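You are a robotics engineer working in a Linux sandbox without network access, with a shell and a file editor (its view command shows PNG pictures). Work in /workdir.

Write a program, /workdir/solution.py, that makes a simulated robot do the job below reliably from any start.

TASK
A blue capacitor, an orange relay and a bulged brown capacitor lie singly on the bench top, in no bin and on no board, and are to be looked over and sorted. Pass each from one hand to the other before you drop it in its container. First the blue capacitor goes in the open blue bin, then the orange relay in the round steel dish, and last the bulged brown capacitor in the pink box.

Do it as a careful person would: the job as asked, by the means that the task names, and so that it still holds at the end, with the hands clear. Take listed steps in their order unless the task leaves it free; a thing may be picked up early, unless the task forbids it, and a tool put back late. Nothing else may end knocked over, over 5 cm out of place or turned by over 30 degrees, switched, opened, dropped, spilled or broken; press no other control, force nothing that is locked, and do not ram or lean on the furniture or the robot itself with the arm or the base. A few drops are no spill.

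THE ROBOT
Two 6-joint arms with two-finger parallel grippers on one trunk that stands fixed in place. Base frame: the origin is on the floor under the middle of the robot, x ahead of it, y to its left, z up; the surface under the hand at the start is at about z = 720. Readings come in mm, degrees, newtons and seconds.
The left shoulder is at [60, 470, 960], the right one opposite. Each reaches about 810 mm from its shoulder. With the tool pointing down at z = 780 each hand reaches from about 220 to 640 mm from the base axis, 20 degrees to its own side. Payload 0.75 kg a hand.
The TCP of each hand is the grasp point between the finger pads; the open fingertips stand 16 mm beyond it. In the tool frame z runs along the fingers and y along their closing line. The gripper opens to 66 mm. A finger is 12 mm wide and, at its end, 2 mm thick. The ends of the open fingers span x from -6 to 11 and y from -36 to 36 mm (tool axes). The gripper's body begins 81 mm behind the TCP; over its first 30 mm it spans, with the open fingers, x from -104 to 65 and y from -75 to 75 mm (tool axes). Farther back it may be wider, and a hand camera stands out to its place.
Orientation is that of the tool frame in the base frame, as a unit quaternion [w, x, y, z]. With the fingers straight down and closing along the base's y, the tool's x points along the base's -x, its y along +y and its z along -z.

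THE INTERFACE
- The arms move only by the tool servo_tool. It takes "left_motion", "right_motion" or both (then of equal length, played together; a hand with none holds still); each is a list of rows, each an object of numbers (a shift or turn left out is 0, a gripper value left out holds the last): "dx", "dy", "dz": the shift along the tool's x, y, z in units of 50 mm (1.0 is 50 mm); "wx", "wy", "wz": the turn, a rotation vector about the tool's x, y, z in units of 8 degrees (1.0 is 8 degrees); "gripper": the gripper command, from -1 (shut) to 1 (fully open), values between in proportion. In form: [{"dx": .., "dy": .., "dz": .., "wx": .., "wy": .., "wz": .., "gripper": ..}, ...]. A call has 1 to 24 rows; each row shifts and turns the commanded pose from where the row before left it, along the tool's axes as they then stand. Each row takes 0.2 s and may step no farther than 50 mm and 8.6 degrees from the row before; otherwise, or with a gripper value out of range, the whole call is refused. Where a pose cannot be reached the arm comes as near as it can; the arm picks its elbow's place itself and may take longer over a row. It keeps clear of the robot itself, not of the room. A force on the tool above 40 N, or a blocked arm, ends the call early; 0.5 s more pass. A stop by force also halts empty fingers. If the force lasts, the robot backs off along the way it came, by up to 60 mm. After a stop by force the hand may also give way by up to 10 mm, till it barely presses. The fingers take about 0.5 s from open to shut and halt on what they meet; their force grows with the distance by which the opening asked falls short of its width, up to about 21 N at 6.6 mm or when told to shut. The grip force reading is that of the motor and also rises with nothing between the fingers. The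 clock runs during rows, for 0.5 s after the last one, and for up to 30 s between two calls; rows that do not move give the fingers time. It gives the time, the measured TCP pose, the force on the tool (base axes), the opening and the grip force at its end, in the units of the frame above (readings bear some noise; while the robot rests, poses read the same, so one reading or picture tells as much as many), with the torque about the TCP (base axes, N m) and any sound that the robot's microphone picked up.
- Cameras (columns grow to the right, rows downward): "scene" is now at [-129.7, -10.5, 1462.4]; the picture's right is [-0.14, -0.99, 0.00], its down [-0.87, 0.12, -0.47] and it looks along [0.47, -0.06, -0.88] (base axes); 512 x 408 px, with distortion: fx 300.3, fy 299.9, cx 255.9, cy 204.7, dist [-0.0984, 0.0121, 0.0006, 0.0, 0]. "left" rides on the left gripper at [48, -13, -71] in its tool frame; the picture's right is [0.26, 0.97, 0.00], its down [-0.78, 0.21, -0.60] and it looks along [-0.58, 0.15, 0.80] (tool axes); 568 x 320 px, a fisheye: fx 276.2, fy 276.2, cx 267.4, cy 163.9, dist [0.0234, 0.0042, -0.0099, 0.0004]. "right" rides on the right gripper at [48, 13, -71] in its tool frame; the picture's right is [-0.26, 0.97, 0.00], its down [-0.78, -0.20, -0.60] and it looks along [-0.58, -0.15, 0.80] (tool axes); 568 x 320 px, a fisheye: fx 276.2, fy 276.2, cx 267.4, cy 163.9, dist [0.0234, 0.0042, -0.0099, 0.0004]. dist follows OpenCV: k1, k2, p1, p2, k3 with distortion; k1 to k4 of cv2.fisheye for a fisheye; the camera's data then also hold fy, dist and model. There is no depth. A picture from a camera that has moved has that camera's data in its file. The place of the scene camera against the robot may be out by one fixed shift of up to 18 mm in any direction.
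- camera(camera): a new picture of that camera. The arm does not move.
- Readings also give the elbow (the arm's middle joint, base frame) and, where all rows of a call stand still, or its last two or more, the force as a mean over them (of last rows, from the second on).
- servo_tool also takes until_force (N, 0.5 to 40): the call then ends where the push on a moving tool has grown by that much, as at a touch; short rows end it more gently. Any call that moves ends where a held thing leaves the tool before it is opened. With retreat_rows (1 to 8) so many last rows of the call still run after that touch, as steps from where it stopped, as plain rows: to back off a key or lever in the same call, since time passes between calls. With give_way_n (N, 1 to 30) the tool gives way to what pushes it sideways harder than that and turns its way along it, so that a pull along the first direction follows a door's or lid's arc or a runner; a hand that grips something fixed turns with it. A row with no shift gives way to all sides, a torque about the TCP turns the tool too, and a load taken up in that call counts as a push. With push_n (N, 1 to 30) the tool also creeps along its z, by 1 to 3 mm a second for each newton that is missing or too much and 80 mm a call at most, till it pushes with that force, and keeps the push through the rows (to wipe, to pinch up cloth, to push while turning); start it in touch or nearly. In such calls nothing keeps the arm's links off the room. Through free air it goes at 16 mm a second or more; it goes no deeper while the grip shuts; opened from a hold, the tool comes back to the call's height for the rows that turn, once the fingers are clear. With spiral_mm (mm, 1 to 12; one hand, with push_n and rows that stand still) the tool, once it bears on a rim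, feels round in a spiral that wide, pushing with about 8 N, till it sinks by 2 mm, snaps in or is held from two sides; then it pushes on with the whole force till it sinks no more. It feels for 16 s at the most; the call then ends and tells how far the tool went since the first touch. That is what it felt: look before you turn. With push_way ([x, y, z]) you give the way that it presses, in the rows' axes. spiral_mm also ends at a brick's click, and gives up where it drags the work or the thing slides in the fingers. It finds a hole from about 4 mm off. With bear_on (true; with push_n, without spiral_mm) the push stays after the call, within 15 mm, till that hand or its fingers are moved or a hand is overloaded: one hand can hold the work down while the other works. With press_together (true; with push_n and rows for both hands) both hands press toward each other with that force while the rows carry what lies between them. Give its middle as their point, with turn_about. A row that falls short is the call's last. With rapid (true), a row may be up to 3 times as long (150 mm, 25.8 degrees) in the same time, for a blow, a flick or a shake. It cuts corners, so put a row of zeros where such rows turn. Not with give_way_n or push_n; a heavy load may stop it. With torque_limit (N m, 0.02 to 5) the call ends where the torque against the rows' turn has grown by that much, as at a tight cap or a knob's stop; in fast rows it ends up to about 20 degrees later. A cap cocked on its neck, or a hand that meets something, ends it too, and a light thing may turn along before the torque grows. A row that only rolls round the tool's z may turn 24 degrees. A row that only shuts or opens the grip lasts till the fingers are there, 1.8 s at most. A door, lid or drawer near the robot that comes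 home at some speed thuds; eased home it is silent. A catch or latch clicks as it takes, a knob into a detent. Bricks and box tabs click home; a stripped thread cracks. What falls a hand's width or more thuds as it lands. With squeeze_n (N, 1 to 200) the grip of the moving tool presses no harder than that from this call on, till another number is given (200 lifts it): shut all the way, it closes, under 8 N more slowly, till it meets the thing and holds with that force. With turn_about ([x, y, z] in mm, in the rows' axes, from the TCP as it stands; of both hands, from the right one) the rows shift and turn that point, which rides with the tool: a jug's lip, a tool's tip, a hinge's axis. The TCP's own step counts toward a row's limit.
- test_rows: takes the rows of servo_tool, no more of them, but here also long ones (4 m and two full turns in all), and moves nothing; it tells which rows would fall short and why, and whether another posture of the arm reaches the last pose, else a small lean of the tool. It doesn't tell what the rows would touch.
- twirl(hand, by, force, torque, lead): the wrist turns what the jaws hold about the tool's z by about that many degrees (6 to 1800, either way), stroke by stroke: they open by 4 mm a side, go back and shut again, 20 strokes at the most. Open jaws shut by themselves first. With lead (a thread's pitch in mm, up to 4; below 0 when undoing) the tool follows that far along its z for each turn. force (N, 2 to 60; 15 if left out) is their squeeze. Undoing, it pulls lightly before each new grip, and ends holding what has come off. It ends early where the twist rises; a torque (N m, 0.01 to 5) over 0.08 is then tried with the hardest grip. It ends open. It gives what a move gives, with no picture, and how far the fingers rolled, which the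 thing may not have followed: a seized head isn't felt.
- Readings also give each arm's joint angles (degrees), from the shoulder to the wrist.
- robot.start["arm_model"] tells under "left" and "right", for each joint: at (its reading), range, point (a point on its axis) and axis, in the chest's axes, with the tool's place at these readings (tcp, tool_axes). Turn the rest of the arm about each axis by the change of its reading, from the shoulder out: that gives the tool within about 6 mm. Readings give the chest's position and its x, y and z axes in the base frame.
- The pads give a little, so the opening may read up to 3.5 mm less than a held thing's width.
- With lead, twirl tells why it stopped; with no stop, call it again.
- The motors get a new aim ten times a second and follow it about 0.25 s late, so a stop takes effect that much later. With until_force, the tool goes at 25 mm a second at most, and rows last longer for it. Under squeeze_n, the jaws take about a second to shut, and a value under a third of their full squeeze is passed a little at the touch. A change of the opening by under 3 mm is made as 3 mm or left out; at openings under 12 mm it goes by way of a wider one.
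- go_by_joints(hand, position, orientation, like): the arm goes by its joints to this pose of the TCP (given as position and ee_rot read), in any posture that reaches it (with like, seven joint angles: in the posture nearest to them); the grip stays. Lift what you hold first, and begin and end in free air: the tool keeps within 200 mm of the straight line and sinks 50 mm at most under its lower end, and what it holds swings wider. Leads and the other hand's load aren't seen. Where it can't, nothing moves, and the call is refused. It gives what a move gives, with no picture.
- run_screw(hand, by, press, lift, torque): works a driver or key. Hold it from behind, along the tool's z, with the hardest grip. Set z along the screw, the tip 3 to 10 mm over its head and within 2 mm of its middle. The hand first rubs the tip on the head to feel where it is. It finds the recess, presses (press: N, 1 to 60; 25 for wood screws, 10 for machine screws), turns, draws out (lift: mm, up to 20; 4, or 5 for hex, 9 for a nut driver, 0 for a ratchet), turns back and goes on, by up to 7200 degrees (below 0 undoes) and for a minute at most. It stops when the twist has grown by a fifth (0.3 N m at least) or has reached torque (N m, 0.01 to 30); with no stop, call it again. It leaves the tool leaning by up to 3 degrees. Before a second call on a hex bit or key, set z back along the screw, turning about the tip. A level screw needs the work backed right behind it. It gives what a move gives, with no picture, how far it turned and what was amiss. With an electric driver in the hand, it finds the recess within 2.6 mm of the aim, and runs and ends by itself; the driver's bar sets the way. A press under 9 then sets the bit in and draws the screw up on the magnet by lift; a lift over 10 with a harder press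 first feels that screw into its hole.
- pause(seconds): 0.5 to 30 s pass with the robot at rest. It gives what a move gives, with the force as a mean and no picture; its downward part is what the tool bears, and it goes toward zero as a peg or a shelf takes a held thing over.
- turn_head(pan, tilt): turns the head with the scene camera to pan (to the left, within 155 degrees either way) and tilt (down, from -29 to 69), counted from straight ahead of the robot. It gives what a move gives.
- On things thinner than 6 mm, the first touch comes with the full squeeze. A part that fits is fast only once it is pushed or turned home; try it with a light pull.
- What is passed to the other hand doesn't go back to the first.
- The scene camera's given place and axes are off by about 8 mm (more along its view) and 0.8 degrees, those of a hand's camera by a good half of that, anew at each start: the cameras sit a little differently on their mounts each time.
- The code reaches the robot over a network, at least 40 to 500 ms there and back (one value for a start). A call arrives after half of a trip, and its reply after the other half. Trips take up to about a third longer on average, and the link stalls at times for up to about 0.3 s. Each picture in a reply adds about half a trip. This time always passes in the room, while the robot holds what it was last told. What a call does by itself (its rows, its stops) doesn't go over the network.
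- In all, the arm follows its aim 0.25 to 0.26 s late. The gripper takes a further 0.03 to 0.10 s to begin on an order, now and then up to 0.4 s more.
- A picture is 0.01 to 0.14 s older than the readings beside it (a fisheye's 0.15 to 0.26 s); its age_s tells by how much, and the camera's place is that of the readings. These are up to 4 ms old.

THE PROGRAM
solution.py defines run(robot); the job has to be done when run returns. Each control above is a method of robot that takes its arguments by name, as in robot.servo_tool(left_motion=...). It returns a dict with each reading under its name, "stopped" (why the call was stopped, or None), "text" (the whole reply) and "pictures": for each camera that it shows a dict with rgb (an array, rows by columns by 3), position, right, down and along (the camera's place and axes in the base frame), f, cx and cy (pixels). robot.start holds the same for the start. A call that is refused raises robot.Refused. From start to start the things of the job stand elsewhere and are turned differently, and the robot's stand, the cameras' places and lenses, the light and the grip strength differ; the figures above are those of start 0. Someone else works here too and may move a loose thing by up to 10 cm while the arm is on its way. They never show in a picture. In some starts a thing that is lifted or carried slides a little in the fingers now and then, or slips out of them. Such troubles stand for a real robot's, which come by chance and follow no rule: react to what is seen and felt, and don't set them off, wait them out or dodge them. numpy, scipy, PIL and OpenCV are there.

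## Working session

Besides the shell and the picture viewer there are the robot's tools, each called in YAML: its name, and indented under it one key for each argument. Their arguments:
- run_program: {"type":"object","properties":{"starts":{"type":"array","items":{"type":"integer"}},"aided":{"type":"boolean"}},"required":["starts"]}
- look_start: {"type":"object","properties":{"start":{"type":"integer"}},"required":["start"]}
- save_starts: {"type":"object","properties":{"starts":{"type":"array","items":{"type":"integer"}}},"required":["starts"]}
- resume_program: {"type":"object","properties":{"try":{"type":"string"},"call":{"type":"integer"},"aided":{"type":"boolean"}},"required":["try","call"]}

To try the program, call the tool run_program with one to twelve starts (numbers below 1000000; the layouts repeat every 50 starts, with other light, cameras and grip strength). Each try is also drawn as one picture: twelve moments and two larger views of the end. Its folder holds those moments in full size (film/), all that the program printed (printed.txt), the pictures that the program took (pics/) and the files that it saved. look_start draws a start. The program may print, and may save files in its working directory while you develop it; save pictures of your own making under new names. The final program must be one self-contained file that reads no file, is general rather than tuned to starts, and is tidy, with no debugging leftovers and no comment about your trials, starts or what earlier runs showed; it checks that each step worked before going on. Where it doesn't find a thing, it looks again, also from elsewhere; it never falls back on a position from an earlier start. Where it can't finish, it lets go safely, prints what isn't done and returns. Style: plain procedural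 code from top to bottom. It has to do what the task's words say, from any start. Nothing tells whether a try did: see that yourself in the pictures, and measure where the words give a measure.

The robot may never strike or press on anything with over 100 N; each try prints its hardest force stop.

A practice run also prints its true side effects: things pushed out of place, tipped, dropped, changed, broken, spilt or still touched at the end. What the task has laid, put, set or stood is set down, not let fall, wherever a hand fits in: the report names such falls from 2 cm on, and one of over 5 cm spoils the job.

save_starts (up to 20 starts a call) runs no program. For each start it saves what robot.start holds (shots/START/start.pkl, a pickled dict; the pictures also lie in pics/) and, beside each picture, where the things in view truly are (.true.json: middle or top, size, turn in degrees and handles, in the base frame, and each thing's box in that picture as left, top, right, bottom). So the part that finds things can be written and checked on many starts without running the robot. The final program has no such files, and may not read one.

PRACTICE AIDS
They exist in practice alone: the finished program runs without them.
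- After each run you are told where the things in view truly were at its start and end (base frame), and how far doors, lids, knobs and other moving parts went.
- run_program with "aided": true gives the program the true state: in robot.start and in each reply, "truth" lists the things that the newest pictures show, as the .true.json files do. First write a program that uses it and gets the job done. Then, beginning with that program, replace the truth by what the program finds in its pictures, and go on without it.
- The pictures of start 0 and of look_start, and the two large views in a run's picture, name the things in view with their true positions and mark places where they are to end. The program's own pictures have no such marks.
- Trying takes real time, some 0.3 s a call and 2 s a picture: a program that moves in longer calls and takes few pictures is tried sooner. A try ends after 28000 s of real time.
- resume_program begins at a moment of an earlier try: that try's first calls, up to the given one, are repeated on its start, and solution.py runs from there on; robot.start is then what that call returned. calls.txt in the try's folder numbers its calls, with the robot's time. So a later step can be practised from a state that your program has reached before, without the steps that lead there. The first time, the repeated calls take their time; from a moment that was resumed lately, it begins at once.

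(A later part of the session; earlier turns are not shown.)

run_program:
  starts: [30,31,32,33,34,35,36,37,38,39]

```text
start 30: the program ran to its end; ended at 253 s after 154 calls; force stops 0; side effects: none; picture: runs/032_start30/film.png
truly, at the start (base frame, mm): blue capacitor middle [376.0, -10.0, 729.0], turned -90.0 degrees; blue parts bin middle [370.0, 316.0, 745.0], turned -67.0 degrees; orange relay middle [420.0, 44.0, 727.0], turned -60.0 degrees; steel dish middle [528.0, -5.0, 745.0], turned 36.0 degrees; bulged brown capacitor middle [356.0, 100.0, 729.0], turned -90.0 degrees; pink antistatic box middle [403.0, -154.0, 745.0], turned 109.0 degrees; board brush middle [610.0, 180.0, 736.0], turned 0.0 degrees; parts scale tare button middle [604.0, 285.0, 739.0], slid to -0.0 (shut 0.0, open 2.0); flux remover spray button middle [720.0, 185.0, 862.0], slid to -0.0 (shut 0.0, open 3.0); sponge middle [630.0, -160.0, 736.0]; flux remover can middle [720.0, 185.0, 785.0], turned -90.0 degrees; job card middle [640.0, 20.0, 720.0], turned -93.0 degrees
truly, at the end (base frame, mm): blue capacitor middle [369.0, 327.0, 733.0], turned 156.0 degrees; blue parts bin middle [370.0, 316.0, 745.0], turned -67.0 degrees; orange relay middle [537.0, -6.0, 731.0], turned 146.0 degrees; steel dish middle [527.0, 2.0, 745.0], turned 37.0 degrees; bulged brown capacitor middle [398.0, -147.0, 733.0], turned 48.0 degrees; pink antistatic box middle [400.0, -148.0, 745.0], turned 110.0 degrees; blue wiping cloth middle [532.0, -542.0, 801.0], its own corners [[410.0, -416.0, 801.0], [405.0, -655.0, 802.0], [647.0, -662.0, 801.0], [651.0, -423.0, 801.0]], 100% lying open; top cabinet drawer middle [524.0, -540.0, 670.0], slid to 0.0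 (shut 0.0, open 420.0); board brush middle [610.0, 180.0, 736.0], turned 0.0 degrees; sponge middle [630.0, -160.0, 736.0]
truly, parts that move: parts scale tare button slides from 0 (shut) to 2 (open) mm: -0 at the start, -0 to -0 on the way, -0 at the end; flux remover spray button slides from 0 (shut) to 3 (open) mm: -0 at the start, -0 to -0 on the way, -0 at the end; top cabinet drawer slides from 0 (shut) to 420 (open) mm: 0 at the start, 0 to 0 on the way, 0 at the end; green start button slides from 0 (shut) to 3 (open) mm: -0 at the start, -0 to -0 on the way, -0 at the end; print button slides from 0 (shut) to 3 (open) mm: -0 at the start, -0 to -0 on the way, -0 at the end; label printer switch turns from 0 (shut) to 60 (open) degrees: 0 at the start, 0 to 0 on the way, 0 at the end
The blue capacitor is in the blue bin.
The orange relay is in the steel dish.
The brown capacitor is in the pink box.

start 31: the program ran to its end; ended at 249 s after 148 calls; force stops 0; side effects: none; picture: runs/032_start31/film.png
truly, at the start (base frame, mm): blue capacitor middle [326.0, -60.0, 729.0], turned -90.0 degrees; blue parts bin middle [374.0, 214.0, 745.0], turned -129.0 degrees; orange relay middle [370.0, -6.0, 727.0], turned -60.0 degrees; steel dish middle [471.0, 12.0, 745.0], turned 72.0 degrees; bulged brown capacitor middle [306.0, 50.0, 729.0], turned -90.0 degrees; pink antistatic box middle [305.0, -193.0, 745.0], turned -32.0 degrees; board brush middle [560.0, 130.0, 736.0], turned 0.0 degrees; flux remover spray button middle [670.0, 135.0, 862.0], slid to -0.0 (shut 0.0, open 3.0); parts scale tare button middle [554.0, 235.0, 739.0], slid to -0.0 (shut 0.0, open 2.0); flux remover can middle [670.0, 135.0, 785.0],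 turned -90.0 degrees; job card middle [590.0, -30.0, 720.0], turned -93.0 degrees
truly, at the end (base frame, mm): blue capacitor middle [369.0, 215.0, 733.0], turned 138.0 degrees; blue parts bin middle [374.0, 214.0, 745.0], turned -129.0 degrees; orange relay middle [470.0, 5.0, 731.0], turned 132.0 degrees; steel dish middle [462.0, 12.0, 745.0], turned 73.0 degrees; bulged brown capacitor middle [305.0, -195.0, 733.0], turned 50.0 degrees; pink antistatic box middle [305.0, -193.0, 745.0], turned -32.0 degrees; blue wiping cloth middle [482.0, -592.0, 801.0], its own corners [[360.0, -466.0, 801.0], [355.0, -705.0, 802.0], [597.0, -712.0, 801.0], [601.0, -473.0, 801.0]], 100% lying open; sponge middle [580.0, -210.0, 736.0]; top cabinet drawer middle [474.0, -590.0, 670.0], slid to 0.0 (shut 0.0, open 420.0); parts scale middle [640.0, 290.0, 729.0], turned -90.0 degrees; board brush middle [560.0, 130.0, 736.0], turned 0.0 degrees; red control board middle [575.0, 610.0, 727.0], turned -90.0 degrees; flux remover spray button middle [670.0, 135.0, 862.0], slid to -0.0 (shut 0.0, open 3.0); green start button middle [697.0, 440.0, 752.0], slid to -0.0 (shut 0.0, open 3.0)
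truly, parts that move: flux remover spray button slides from 0 (shut) to 3 (open) mm: -0 at the start, -0 to -0 on the way, -0 at the end; parts scale tare button slides from 0 (shut) to 2 (open) mm: -0 at the start, -0 to -0 on the way, -0 at the end; top cabinet drawer slides from 0 (shut) to 420 (open) mm: 0 at the start, 0 to 0 on the way, 0 at the end; label printer switch turns from 0 (shut) to 60 (open) degrees: 0 at the start, 0 to 0 on the way, 0 at the end; green start button slides from 0 (shut) to 3 (open) mm: -0 at the start, -0 to -0 on the way, -0 at the end; print button slides from 0 (shut) to 3 (open) mm: -0 at the start, -0 to -0 on the way, -0 at the end
The blue capacitor is in the blue bin.
The orange relay is in the steel dish.
The brown capacitor is in the pink box.

start 32: the program ran to its end; ended at 271 s after 165 calls; force stops 0; side effects: none; picture: runs/032_start32/film.png
truly, at the start (base frame, mm): blue capacitor middle [276.0, -60.0, 729.0], turned -90.0 degrees; blue parts bin middle [324.0, 266.0, 745.0], turned 111.0 degrees; orange relay middle [320.0, -6.0, 727.0], turned -60.0 degrees; steel dish middle [407.0, 38.0, 745.0], turned -92.0 degrees; bulged brown capacitor middle [256.0, 50.0, 729.0], turned -90.0 degrees; pink antistatic box middle [284.0, -195.0, 745.0], turned -20.0 degrees; flux remover spray button middle [620.0, 135.0, 862.0], slid to -0.0 (shut 0.0, open 3.0); parts scale tare button middle [504.0, 235.0, 739.0], slid to -0.0 (shut 0.0, open 2.0); board brush middle [510.0, 130.0, 736.0], turned 0.0 degrees; sponge middle [530.0, -210.0, 736.0]; flux remover can middle [620.0, 135.0, 785.0], turned -90.0 degrees; job card middle [540.0, -30.0, 720.0], turned -93.0 degrees; parts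 scale middle [590.0, 290.0, 729.0], turned -90.0 degrees; blue ink pad middle [640.0, -85.0, 726.0], turned -90.0 degrees; label printer switch middle [700.0, 63.0, 789.0], turned to 0.0 degrees (shut 0.0, open 60.0); tub lid middle [700.0, -210.0, 776.0], turned -90.0 degrees
truly, at the end (base frame, mm): blue capacitor middle [341.0, 261.0, 733.0], turned 59.0 degrees; blue parts bin middle [324.0, 266.0, 745.0], turned 111.0 degrees; orange relay middle [411.0, 41.0, 731.0], turned 138.0 degrees; steel dish middle [407.0, 38.0, 745.0], turned -92.0 degrees; bulged brown capacitor middle [283.0, -202.0, 733.0], turned 51.0 degrees; pink antistatic box middle [284.0, -195.0, 745.0], turned -20.0 degrees; blue wiping cloth middle [432.0, -592.0, 801.0], its own corners [[309.0, -466.0, 801.0], [305.0, -705.0, 802.0], [546.0, -712.0, 801.0], [551.0, -473.0, 801.0]], 100% lying open; sponge middle [530.0, -210.0, 736.0]; parts scale middle [590.0, 290.0, 729.0], turned -90.0 degrees; top cabinet drawer middle [424.0, -590.0, 670.0], slid to 0.0 (shut 0.0, open 420.0); board brush middle [510.0, 130.0, 736.0], turned 0.0 degrees; red control board middle [525.0, 610.0, 727.0], turned -90.0 degrees; flux remover spray button middle [620.0, 135.0, 862.0], slid to -0.0 (shut 0.0, open 3.0); red bottle cap middle [720.0, -420.0, 943.0], turned -90.0 degrees; flux remover can middle [620.0, 135.0, 785.0], turned -90.0 degrees; cleaner bottle middle [720.0, -420.0, 874.0], turned -90.0 degrees
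truly, parts that move: flux remover spray button slides from 0 (shut) to 3 (open) mm: -0 at the start, -0 to -0 on the way, -0 at the end; parts scale tare button slides from 0 (shut) to 2 (open) mm: -0 at the start, -0 to -0 on the way, -0 at the end; label printer switch turns from 0 (shut) to 60 (open) degrees: 0 at the start, 0 to 0 on the way, 0 at the end; green start button slides from 0 (shut) to 3 (open) mm: -0 at the start, -0 to -0 on the way, -0 at the end; top cabinet drawer slides from 0 (shut) to 420 (open) mm: 0 at the start, 0 to 0 on the way, 0 at the end; print button slides from 0 (shut) to 3 (open) mm: -0 at the start, -0 to -0 on the way, -0 at the end
The blue capacitor is in the blue bin.
The orange relay is in the steel dish.
The brown capacitor is in the pink box.

start 33: the program ran to its end; ended at 280 s after 155 calls; force stops 0; side effects: none; picture: runs/032_start33/film.png
truly, at the start (base frame, mm): blue capacitor middle [276.0, -110.0, 729.0], turned -90.0 degrees; blue parts bin middle [336.0, 121.0, 745.0], turned -8.0 degrees; orange relay middle [320.0, -56.0, 727.0], turned -60.0 degrees; steel dish middle [410.0, -49.0, 745.0], turned 17.0 degrees; bulged brown capacitor middle [256.0, 0.0, 729.0], turned -90.0 degrees; pink antistatic box middle [383.0, -239.0, 745.0], turned -67.0 degrees; sponge middle [530.0, -260.0, 736.0]; flux remover spray button middle [620.0, 85.0, 862.0], slid to -0.0 (shut 0.0, open 3.0); board brush middle [510.0, 80.0, 736.0], turned 0.0 degrees; red bottle cap middle [720.0, -470.0, 943.0], turned -90.0 degrees; parts scale tare button middle [504.0, 185.0, 739.0], slid to -0.0 (shut 0.0, open 2.0); tub lid middle [700.0, -260.0, 776.0], turned -90.0 degrees; flux remover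 can middle [620.0, 85.0, 785.0], turned -90.0 degrees; cleaner bottle middle [720.0, -470.0, 874.0], turned -90.0 degrees; job card middle [540.0, -80.0, 720.0], turned -93.0 degrees; parts tub middle [700.0, -260.0, 749.0], turned -90.0 degrees
truly, at the end (base frame, mm): blue capacitor middle [343.0, 117.0, 733.0], turned 136.0 degrees; blue parts bin middle [336.0, 121.0, 745.0], turned -8.0 degrees; orange relay middle [416.0, -47.0, 731.0], turned 43.0 degrees; steel dish middle [411.0, -50.0, 745.0], turned 16.0 degrees; bulged brown capacitor middle [379.0, -246.0, 733.0], turned 36.0 degrees; pink antistatic box middle [383.0, -239.0, 745.0], turned -67.0 degrees; sponge middle [530.0, -260.0, 736.0]; blue wiping cloth middle [432.0, -642.0, 801.0], its own corners [[309.0, -516.0, 801.0], [305.0, -755.0, 802.0], [546.0, -762.0, 801.0], [551.0, -523.0, 801.0]], 100% lying open; red control board middle [525.0, 560.0, 727.0], turned -90.0 degrees; parts scale middle [590.0, 240.0, 729.0], turned -90.0 degrees; top cabinet drawer middle [424.0, -640.0, 670.0], slid to 0.0 (shut 0.0, open 420.0); board brush middle [510.0, 80.0, 736.0], turned 0.0 degrees; red bottle cap middle [720.0, -470.0, 943.0], turned -90.0 degrees; flux remover spray button middle [620.0, 85.0, 862.0], slid to -0.0 (shut 0.0, open 3.0); cleaner bottle middle [720.0, -470.0, 874.0], turned -90.0 degrees; job card middle [540.0, -80.0, 720.0], turned -93.0 degrees
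truly, parts that move: flux remover spray button slides from 0 (shut) to 3 (open) mm: -0 at the start, -0 to -0 on the way, -0 at the end; parts scale tare button slides from 0 (shut) to 2 (open) mm: -0 at the start, -0 to -0 on the way, -0 at the end; top cabinet drawer slides from 0 (shut) to 420 (open) mm: 0 at the start, 0 to 0 on the way, 0 at the end; board tester switch turns from 0 (shut) to 60 (open) degrees: 0 at the start, 0 to 0 on the way, 0 at the end; label printer switch turns from 0 (shut) to 60 (open) degrees: 0 at the start, 0 to 0 on the way, 0 at the end; green start button slides from 0 (shut) to 3 (open) mm: -0 at the start, -0 to -0 on the way, -0 at the end; print button slides from 0 (shut) to 3 (open) mm: -0 at the start, -0 to -0 on the way, -0 at the end; label printer lid turns from 0 (shut) to 100 (open) degrees: -0 at the start, -0 to -0 on the way, -0 at the end
The blue capacitor is in the blue bin.
The orange relay is in the steel dish.
The brown capacitor is in the pink box.

start 34: the program ran to its end; ended at 252 s after 157 calls; force stops 0; side effects: none; picture: runs/032_start34/film.png
truly, at the start (base frame, mm): blue capacitor middle [326.0, -160.0, 729.0], turned -90.0 degrees; blue parts bin middle [347.0, 181.0, 745.0], turned 55.0 degrees; orange relay middle [370.0, -106.0, 727.0], turned -60.0 degrees; steel dish middle [486.0, -129.0, 745.0], turned -7.0 degrees; bulged brown capacitor middle [306.0, -50.0, 729.0], turned -90.0 degrees; pink antistatic box middle [444.0, -263.0, 745.0], turned -172.0 degrees; parts scale tare button middle [554.0, 135.0, 739.0], slid to -0.0 (shut 0.0, open 2.0); board brush middle [560.0, 30.0, 736.0], turned 0.0 degrees; flux remover spray button middle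 [670.0, 35.0, 862.0], slid to -0.0 (shut 0.0, open 3.0); flux remover can middle [670.0, 35.0, 785.0], turned -90.0 degrees; parts scale middle [640.0, 190.0, 729.0], turned -90.0 degrees; sponge middle [580.0, -310.0, 736.0]; job card middle [590.0, -130.0, 720.0], turned -93.0 degrees
truly, at the end (base frame, mm): blue capacitor middle [339.0, 186.0, 733.0], turned 135.0 degrees; blue parts bin middle [347.0, 181.0, 745.0], turned 55.0 degrees; orange relay middle [486.0, -130.0, 731.0], turned -52.0 degrees; steel dish middle [485.0, -131.0, 745.0], turned -6.0 degrees; bulged brown capacitor middle [437.0, -265.0, 733.0], turned 30.0 degrees; pink antistatic box middle [444.0, -263.0, 745.0], turned -172.0 degrees; sponge middle [580.0, -310.0, 736.0]; blue capacitor middle [587.0, 485.0, 742.0], turned -90.0 degrees; red control board middle [575.0, 510.0, 727.0], turned -90.0 degrees; blue wiping cloth middle [482.0, -692.0, 801.0], its own corners [[359.0, -566.0, 801.0], [355.0, -805.0, 802.0], [596.0, -812.0, 801.0], [601.0, -573.0, 801.0]], 100% lying open; parts scale tare button middle [554.0, 135.0, 739.0], slid to -0.0 (shut 0.0, open 2.0); parts scale middle [640.0, 190.0, 729.0], turned -90.0 degrees; job card middle [590.0, -130.0, 720.0], turned -93.0 degrees; green start button middle [697.0, 340.0, 752.0], slid to -0.0 (shut 0.0, open 3.0)
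truly, parts that move: parts scale tare button slides from 0 (shut) to 2 (open) mm: -0 at the start, -0 to -0 on the way, -0 at the end; flux remover spray button slides from 0 (shut) to 3 (open) mm: -0 at the start, -0 to -0 on the way, -0 at the end; green start button slides from 0 (shut) to 3 (open) mm: -0 at the start, -0 to -0 on the way, -0 at the end; print button slides from 0 (shut) to 3 (open) mm: -0 at the start, -0 to -0 on the way, -0 at the end; label printer switch turns from 0 (shut) to 60 (open) degrees: 0 at the start, 0 to 0 on the way, 0 at the end
The blue capacitor is in the blue bin.
The orange relay is in the steel dish.
The brown capacitor is in the pink box.

start 35: the program ran to its end; ended at 319 s after 156 calls; force stops 0; side effects: none; picture: runs/032_start35/film.png
truly, at the start (base frame, mm): blue capacitor middle [326.0, 40.0, 729.0], turned -90.0 degrees; blue parts bin middle [336.0, 299.0, 745.0], turned -174.0 degrees; orange relay middle [370.0, 94.0, 727.0], turned -60.0 degrees; steel dish middle [483.0, 75.0, 745.0], turned -16.0 degrees; bulged brown capacitor middle [306.0, 150.0, 729.0], turned -90.0 degrees; pink antistatic box middle [353.0, -115.0, 745.0], turned -18.0 degrees; parts scale tare button middle [554.0, 335.0, 739.0], slid to -0.0 (shut 0.0, open 2.0); flux remover spray button middle [670.0, 235.0, 862.0], slid to -0.0 (shut 0.0, open 3.0); sponge middle [580.0, -110.0, 736.0]; board brush middle [560.0, 230.0, 736.0], turned 0.0 degrees; flux remover can middle [670.0, 235.0, 785.0], turned -90.0 degrees; job card middle [590.0, 70.0, 720.0], turned -93.0 degrees; parts scale middle [640.0, 390.0, 729.0], turned -90.0 degrees
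truly, at the end (base frame, mm): blue capacitor middle [335.0, 300.0, 733.0], turned 149.0 degrees; blue parts bin middle [336.0, 299.0, 745.0], turned -174.0 degrees; orange relay middle [491.0, 74.0, 731.0], turned 162.0 degrees; steel dish middle [483.0, 75.0, 745.0], turned -16.0 degrees; bulged brown capacitor middle [352.0, -119.0, 733.0], turned 38.0 degrees; pink antistatic box middle [355.0, -116.0, 745.0], turned -18.0 degrees; blue wiping cloth middle [482.0, -492.0, 801.0], its own corners [[359.0, -366.0, 801.0], [355.0, -605.0, 802.0], [596.0, -612.0, 801.0], [601.0, -373.0, 801.0]], 100% lying open; top cabinet drawer middle [474.0, -490.0, 670.0], slid to 0.0 (shut 0.0, open 420.0); board brush middle [560.0, 230.0, 736.0], turned 0.0 degrees; parts scale middle [640.0, 390.0, 729.0], turned -90.0 degrees; flux remover can middle [670.0, 235.0, 785.0], turned -90.0 degrees; sponge middle [580.0, -110.0, 736.0]
truly, parts that move: parts scale tare button slides from 0 (shut) to 2 (open) mm: -0 at the start, -0 to -0 on the way, -0 at the end; flux remover spray button slides from 0 (shut) to 3 (open) mm: -0 at the start, -0 to -0 on the way, -0 at the end; top cabinet drawer slides from 0 (shut) to 420 (open) mm: 0 at the start, 0 to 0 on the way, 0 at the end; label printer switch turns from 0 (shut) to 60 (open) degrees: 0 at the start, 0 to 0 on the way, 0 at the end; print button slides from 0 (shut) to 3 (open) mm: -0 at the start, -0 to -0 on the way, -0 at the end
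The blue capacitor is in the blue bin.
The orange relay is in the steel dish.
The brown capacitor is in the pink box.

start 36: the program ran to its end; ended at 258 s after 147 calls; force stops 0; side effects: none; picture: runs/032_start36/film.png
truly, at the start (base frame, mm): blue capacitor middle [276.0, -160.0, 729.0], turned -90.0 degrees; blue parts bin middle [332.0, 158.0, 745.0], turned 166.0 degrees; orange relay middle [320.0, -106.0, 727.0], turned -60.0 degrees; steel dish middle [420.0, -144.0, 745.0], turned 85.0 degrees; bulged brown capacitor middle [256.0, -50.0, 729.0], turned -90.0 degrees; pink antistatic box middle [392.0, -280.0, 745.0], turned 94.0 degrees; red bottle cap middle [720.0, -520.0, 943.0], turned -90.0 degrees; sponge middle [530.0, -310.0, 736.0]; cleaner bottle middle [720.0, -520.0, 874.0], turned -90.0 degrees; tub lid middle [700.0, -310.0, 776.0], turned -90.0 degrees; flux remover spray button middle [620.0, 35.0, 862.0], slid to -0.0 (shut 0.0, open 3.0); parts scale tare button middle [504.0, 135.0, 739.0], slid to -0.0 (shut 0.0, open 2.0); board brush middle [510.0, 30.0, 736.0], turned 0.0 degrees; blue wiping cloth middle [432.0, -692.0, 801.0], its own corners [[309.0, -566.0, 801.0], [305.0, -805.0, 802.0], [546.0, -812.0, 801.0], [551.0, -573.0, 801.0]], 100% lying open; parts tub middle [700.0, -310.0, 749.0], turned -90.0 degrees; job card middle [540.0, -130.0, 720.0], turned -93.0 degrees
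truly, at the end (base frame, mm): blue capacitor middle [315.0, 179.0, 733.0], turned -47.0 degrees; blue parts bin middle [332.0, 158.0, 745.0], turned 166.0 degrees; orange relay middle [422.0, -139.0, 731.0], turned -47.0 degrees; steel dish middle [420.0, -142.0, 745.0], turned 85.0 degrees; bulged brown capacitor middle [395.0, -283.0, 733.0], turned 31.0 degrees; pink antistatic box middle [392.0, -280.0, 745.0], turned 94.0 degrees; sponge middle [530.0, -310.0, 736.0]; red control board middle [525.0, 510.0, 727.0], turned -90.0 degrees; blue wiping cloth middle [432.0, -692.0, 801.0], its own corners [[309.0, -566.0, 801.0], [305.0, -805.0, 802.0], [546.0, -812.0, 801.0], [551.0, -573.0, 801.0]], 100% lying open; parts scale tare button middle [504.0, 135.0, 739.0], slid to -0.0 (shut 0.0, open 2.0); parts scale middle [590.0, 190.0, 729.0], turned -90.0 degrees; job card middle [540.0, -130.0, 720.0], turned -93.0 degrees; board tester switch middle [647.0, 490.0, 757.0], turned to 0.0 degrees (shut 0.0, open 60.0); blue capacitor middle [537.0, 665.0, 742.0], turned -90.0 degrees; tub lid middle [700.0, -310.0, 776.0], turned -90.0 degrees; red bottle cap middle [720.0, -520.0, 943.0], turned -90.0 degrees
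truly, parts that move: flux remover spray button slides from 0 (shut) to 3 (open) mm: -0 at the start, -0 to -0 on the way, -0 at the end; parts scale tare button slides from 0 (shut) to 2 (open) mm: -0 at the start, -0 to -0 on the way, -0 at the end; green start button slides from 0 (shut) to 3 (open) mm: -0 at the start, -0 to -0 on the way, -0 at the end; board tester switch turns from 0 (shut) to 60 (open) degrees: 0 at the start, 0 to 0 on the way, 0 at the end; print button slides from 0 (shut) to 3 (open) mm: -0 at the start, -0 to -0 on the way, -0 at the end; label printer switch turns from 0 (shut) to 60 (open) degrees: 0 at the start, 0 to 0 on the way, 0 at the end; label printer lid turns from 0 (shut) to 100 (open) degrees: -0 at the start, -0 to -0 on the way, -0 at the end
The blue capacitor is in the blue bin.
The orange relay is in the steel dish.
The brown capacitor is in the pink box.

start 37: the program ran to its end; ended at 287 s after 147 calls; force stops 0; side effects: none; picture: runs/032_start37/film.png
truly, at the start (base frame, mm): blue capacitor middle [276.0, -160.0, 729.0], turned -90.0 degrees; blue parts bin middle [313.0, 164.0, 745.0], turned -71.0 degrees; orange relay middle [320.0, -106.0, 727.0], turned -60.0 degrees; steel dish middle [439.0, -122.0, 745.0], turned 166.0 degrees; bulged brown capacitor middle [256.0, -50.0, 729.0], turned -90.0 degrees; pink antistatic box middle [344.0, -321.0, 745.0], turned 28.0 degrees; flux remover spray button middle [620.0, 35.0, 862.0], slid to -0.0 (shut 0.0, open 3.0); board brush middle [510.0, 30.0, 736.0], turned 0.0 degrees; parts scale tare button middle [504.0, 135.0, 739.0], slid to -0.0 (shut 0.0, open 2.0); sponge middle [530.0, -310.0, 736.0]; flux remover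 can middle [620.0, 35.0, 785.0], turned -90.0 degrees; job card middle [540.0, -130.0, 720.0], turned -93.0 degrees; parts scale middle [590.0, 190.0, 729.0], turned -90.0 degrees; blue ink pad middle [640.0, -185.0, 726.0], turned -90.0 degrees; tub lid middle [700.0, -310.0, 776.0], turned -90.0 degrees; label printer switch middle [700.0, -37.0, 789.0], turned to 0.0 degrees (shut 0.0, open 60.0)
truly, at the end (base frame, mm): blue capacitor middle [304.0, 184.0, 733.0], turned -48.0 degrees; blue parts bin middle [313.0, 164.0, 745.0], turned -71.0 degrees; orange relay middle [437.0, -114.0, 731.0], turned -37.0 degrees; steel dish middle [434.0, -117.0, 745.0], turned 169.0 degrees; bulged brown capacitor middle [312.0, -338.0, 733.0], turned -146.0 degrees; pink antistatic box middle [344.0, -321.0, 745.0], turned 28.0 degrees; sponge middle [530.0, -310.0, 736.0]; red control board middle [525.0, 510.0, 727.0], turned -90.0 degrees; blue wiping cloth middle [432.0, -692.0, 801.0], its own corners [[310.0, -566.0, 801.0], [305.0, -805.0, 802.0], [547.0, -812.0, 801.0], [551.0, -573.0, 801.0]], 100% lying open; parts scale middle [590.0, 190.0, 729.0], turned -90.0 degrees; job card middle [540.0, -130.0, 720.0], turned -93.0 degrees; board tester switch middle [647.0, 490.0, 757.0], turned to 0.0 degrees (shut 0.0, open 60.0); tub lid middle [700.0, -310.0, 776.0], turned -90.0 degrees; blue capacitor middle [537.0, 665.0, 742.0], turned -90.0 degrees; red bottle cap middle [720.0, -520.0, 943.0], turned -90.0 degrees; top cabinet drawer middle [424.0, -690.0, 670.0], slid to 0.0 (shut 0.0, open 420.0)
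truly, parts that move: flux remover spray button slides from 0 (shut) to 3 (open) mm: -0 at the start, -0 to -0 on the way, -0 at the end; parts scale tare button slides from 0 (shut) to 2 (open) mm: -0 at the start, -0 to -0 on the way, -0 at the end; label printer switch turns from 0 (shut) to 60 (open) degrees: 0 at the start, 0 to 0 on the way, 0 at the end; green start button slides from 0 (shut) to 3 (open) mm: -0 at the start, -0 to -0 on the way, -0 at the end; board tester switch turns from 0 (shut) to 60 (open) degrees: 0 at the start, 0 to 0 on the way, 0 at the end; top cabinet drawer slides from 0 (shut) to 420 (open) mm: 0 at the start, 0 to 0 on the way, 0 at the end; print button slides from 0 (shut) to 3 (open) mm: -0 at the start, -0 to -0 on the way, -0 at the end; label printer lid turns from 0 (shut) to 100 (open) degrees: -0 at the start, -0 to -0 on the way, -0 at the end
The blue capacitor is in the blue bin.
The orange relay is in the steel dish.
The brown capacitor is in the pink box.

start 38: the program ran to its end; ended at 265 s after 153 calls; force stops 0; side effects: none; picture: runs/032_start38/film.png
truly, at the start (base frame, mm): blue capacitor middle [326.0, -110.0, 729.0], turned -90.0 degrees; blue parts bin middle [374.0, 153.0, 745.0], turned 131.0 degrees; orange relay middle [370.0, -56.0, 727.0], turned -60.0 degrees; steel dish middle [453.0, -155.0, 745.0], turned 140.0 degrees; bulged brown capacitor middle [306.0, 0.0, 729.0], turned -90.0 degrees; pink antistatic box middle [300.0, -281.0, 745.0], turned -5.0 degrees; sponge middle [580.0, -260.0, 736.0]; board brush middle [560.0, 80.0, 736.0], turned 0.0 degrees; flux remover spray button middle [670.0, 85.0, 862.0], slid to -0.0 (shut 0.0, open 3.0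); parts scale tare button middle [554.0, 185.0, 739.0], slid to -0.0 (shut 0.0, open 2.0); job card middle [590.0, -80.0, 720.0], turned -93.0 degrees; flux remover can middle [670.0, 85.0, 785.0], turned -90.0 degrees; blue ink pad middle [690.0, -135.0, 726.0], turned -90.0 degrees
truly, at the end (base frame, mm): blue capacitor middle [372.0, 156.0, 733.0], turned 135.0 degrees; blue parts bin middle [374.0, 153.0, 745.0], turned 131.0 degrees; orange relay middle [457.0, -152.0, 731.0], turned -53.0 degrees; steel dish middle [455.0, -155.0, 745.0], turned 139.0 degrees; bulged brown capacitor middle [303.0, -281.0, 733.0], turned 37.0 degrees; pink antistatic box middle [300.0, -281.0, 745.0], turned -5.0 degrees; blue wiping cloth middle [482.0, -642.0, 801.0], its own corners [[359.0, -516.0, 801.0], [355.0, -755.0, 802.0], [596.0, -762.0, 801.0], [601.0, -523.0, 801.0]], 100% lying open; sponge middle [580.0, -260.0, 736.0]; blue capacitor middle [587.0, 535.0, 742.0], turned -90.0 degrees; red control board middle [575.0, 560.0, 727.0], turned -90.0 degrees; parts scale middle [640.0, 240.0, 729.0], turned -90.0 degrees; top cabinet drawer middle [474.0, -640.0, 670.0], slid to 0.0 (shut 0.0, open 420.0); board brush middle [560.0, 80.0, 736.0], turned 0.0 degrees
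truly, parts that move: flux remover spray button slides from 0 (shut) to 3 (open) mm: -0 at the start, -0 to -0 on the way, -0 at the end; parts scale tare button slides from 0 (shut) to 2 (open) mm: -0 at the start, -0 to -0 on the way, -0 at the end; top cabinet drawer slides from 0 (shut) to 420 (open) mm: 0 at the start, 0 to 0 on the way, 0 at the end; green start button slides from 0 (shut) to 3 (open) mm: -0 at the start, -0 to -0 on the way, -0 at the end; label printer switch turns from 0 (shut) to 60 (open) degrees: 0 at the start, 0 to 0 on the way, 0 at the end; print button slides from 0 (shut) to 3 (open) mm: -0 at the start, -0 to -0 on the way, -0 at the end
The blue capacitor is in the blue bin.
The orange relay is in the steel dish.
The brown capacitor is in the pink box.

start 39: the program ran to its end; ended at 336 s after 170 calls; force stops 0; side effects: none; picture: runs/032_start39/film.png
truly, at the start (base frame, mm): blue capacitor middle [326.0, -60.0, 729.0], turned -90.0 degrees; blue parts bin middle [334.0, 266.0, 745.0], turned -47.0 degrees; orange relay middle [370.0, -6.0, 727.0], turned -60.0 degrees; steel dish middle [481.0, -81.0, 745.0], turned -29.0 degrees; bulged brown capacitor middle [306.0, 50.0, 729.0], turned -90.0 degrees; pink antistatic box middle [307.0, -198.0, 745.0], turned 30.0 degrees; board brush middle [560.0, 130.0, 736.0], turned 0.0 degrees; sponge middle [580.0, -210.0, 736.0]; parts scale tare button middle [554.0, 235.0, 739.0], slid to -0.0 (shut 0.0, open 2.0); flux remover spray button middle [670.0, 135.0, 862.0], slid to -0.0 (shut 0.0, open 3.0); flux remover can middle [670.0, 135.0, 785.0], turned -90.0 degrees; job card middle [590.0, -30.0, 720.0], turned -93.0 degrees; parts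 scale middle [640.0, 290.0, 729.0], turned -90.0 degrees
truly, at the end (base frame, mm): blue capacitor middle [342.0, 263.0, 733.0], turned 143.0 degrees; blue parts bin middle [334.0, 266.0, 745.0], turned -47.0 degrees; orange relay middle [485.0, -81.0, 731.0], turned 45.0 degrees; steel dish middle [481.0, -81.0, 745.0], turned -29.0 degrees; bulged brown capacitor middle [307.0, -199.0, 733.0], turned 48.0 degrees; pink antistatic box middle [307.0, -198.0, 745.0], turned 30.0 degrees; blue wiping cloth middle [482.0, -592.0, 801.0], its own corners [[359.0, -466.0, 801.0], [355.0, -705.0, 802.0], [596.0, -712.0, 801.0], [601.0, -473.0, 801.0]], 100% lying open; parts scale tare button middle [554.0, 235.0, 739.0], slid to -0.0 (shut 0.0, open 2.0); sponge middle [580.0, -210.0, 736.0]; top cabinet drawer middle [474.0, -590.0, 670.0], slid to 0.0 (shut 0.0, open 420.0); parts scale middle [640.0, 290.0, 729.0], turned -90.0 degrees; board brush middle [560.0, 130.0, 736.0], turned 0.0 degrees; red control board middle [575.0, 610.0, 727.0], turned -90.0 degrees; flux remover spray button middle [670.0, 135.0, 862.0], slid to -0.0 (shut 0.0, open 3.0)
truly, parts that move: parts scale tare button slides from 0 (shut) to 2 (open) mm: -0 at the start, -0 to -0 on the way, -0 at the end; flux remover spray button slides from 0 (shut) to 3 (open) mm: -0 at the start, -0 to -0 on the way, -0 at the end; green start button slides from 0 (shut) to 3 (open) mm: -0 at the start, -0 to -0 on the way, -0 at the end; top cabinet drawer slides from 0 (shut) to 420 (open) mm: 0 at the start, 0 to 0 on the way, 0 at the end; label printer switch turns from 0 (shut) to 60 (open) degrees: 0 at the start, 0 to 0 on the way, 0 at the end; print button slides from 0 (shut) to 3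 (open) mm: -0 at the start, -0 to -0 on the way, -0 at the end
The blue capacitor is in the blue bin.
The orange relay is in the steel dish.
The brown capacitor is in the pink box.
```

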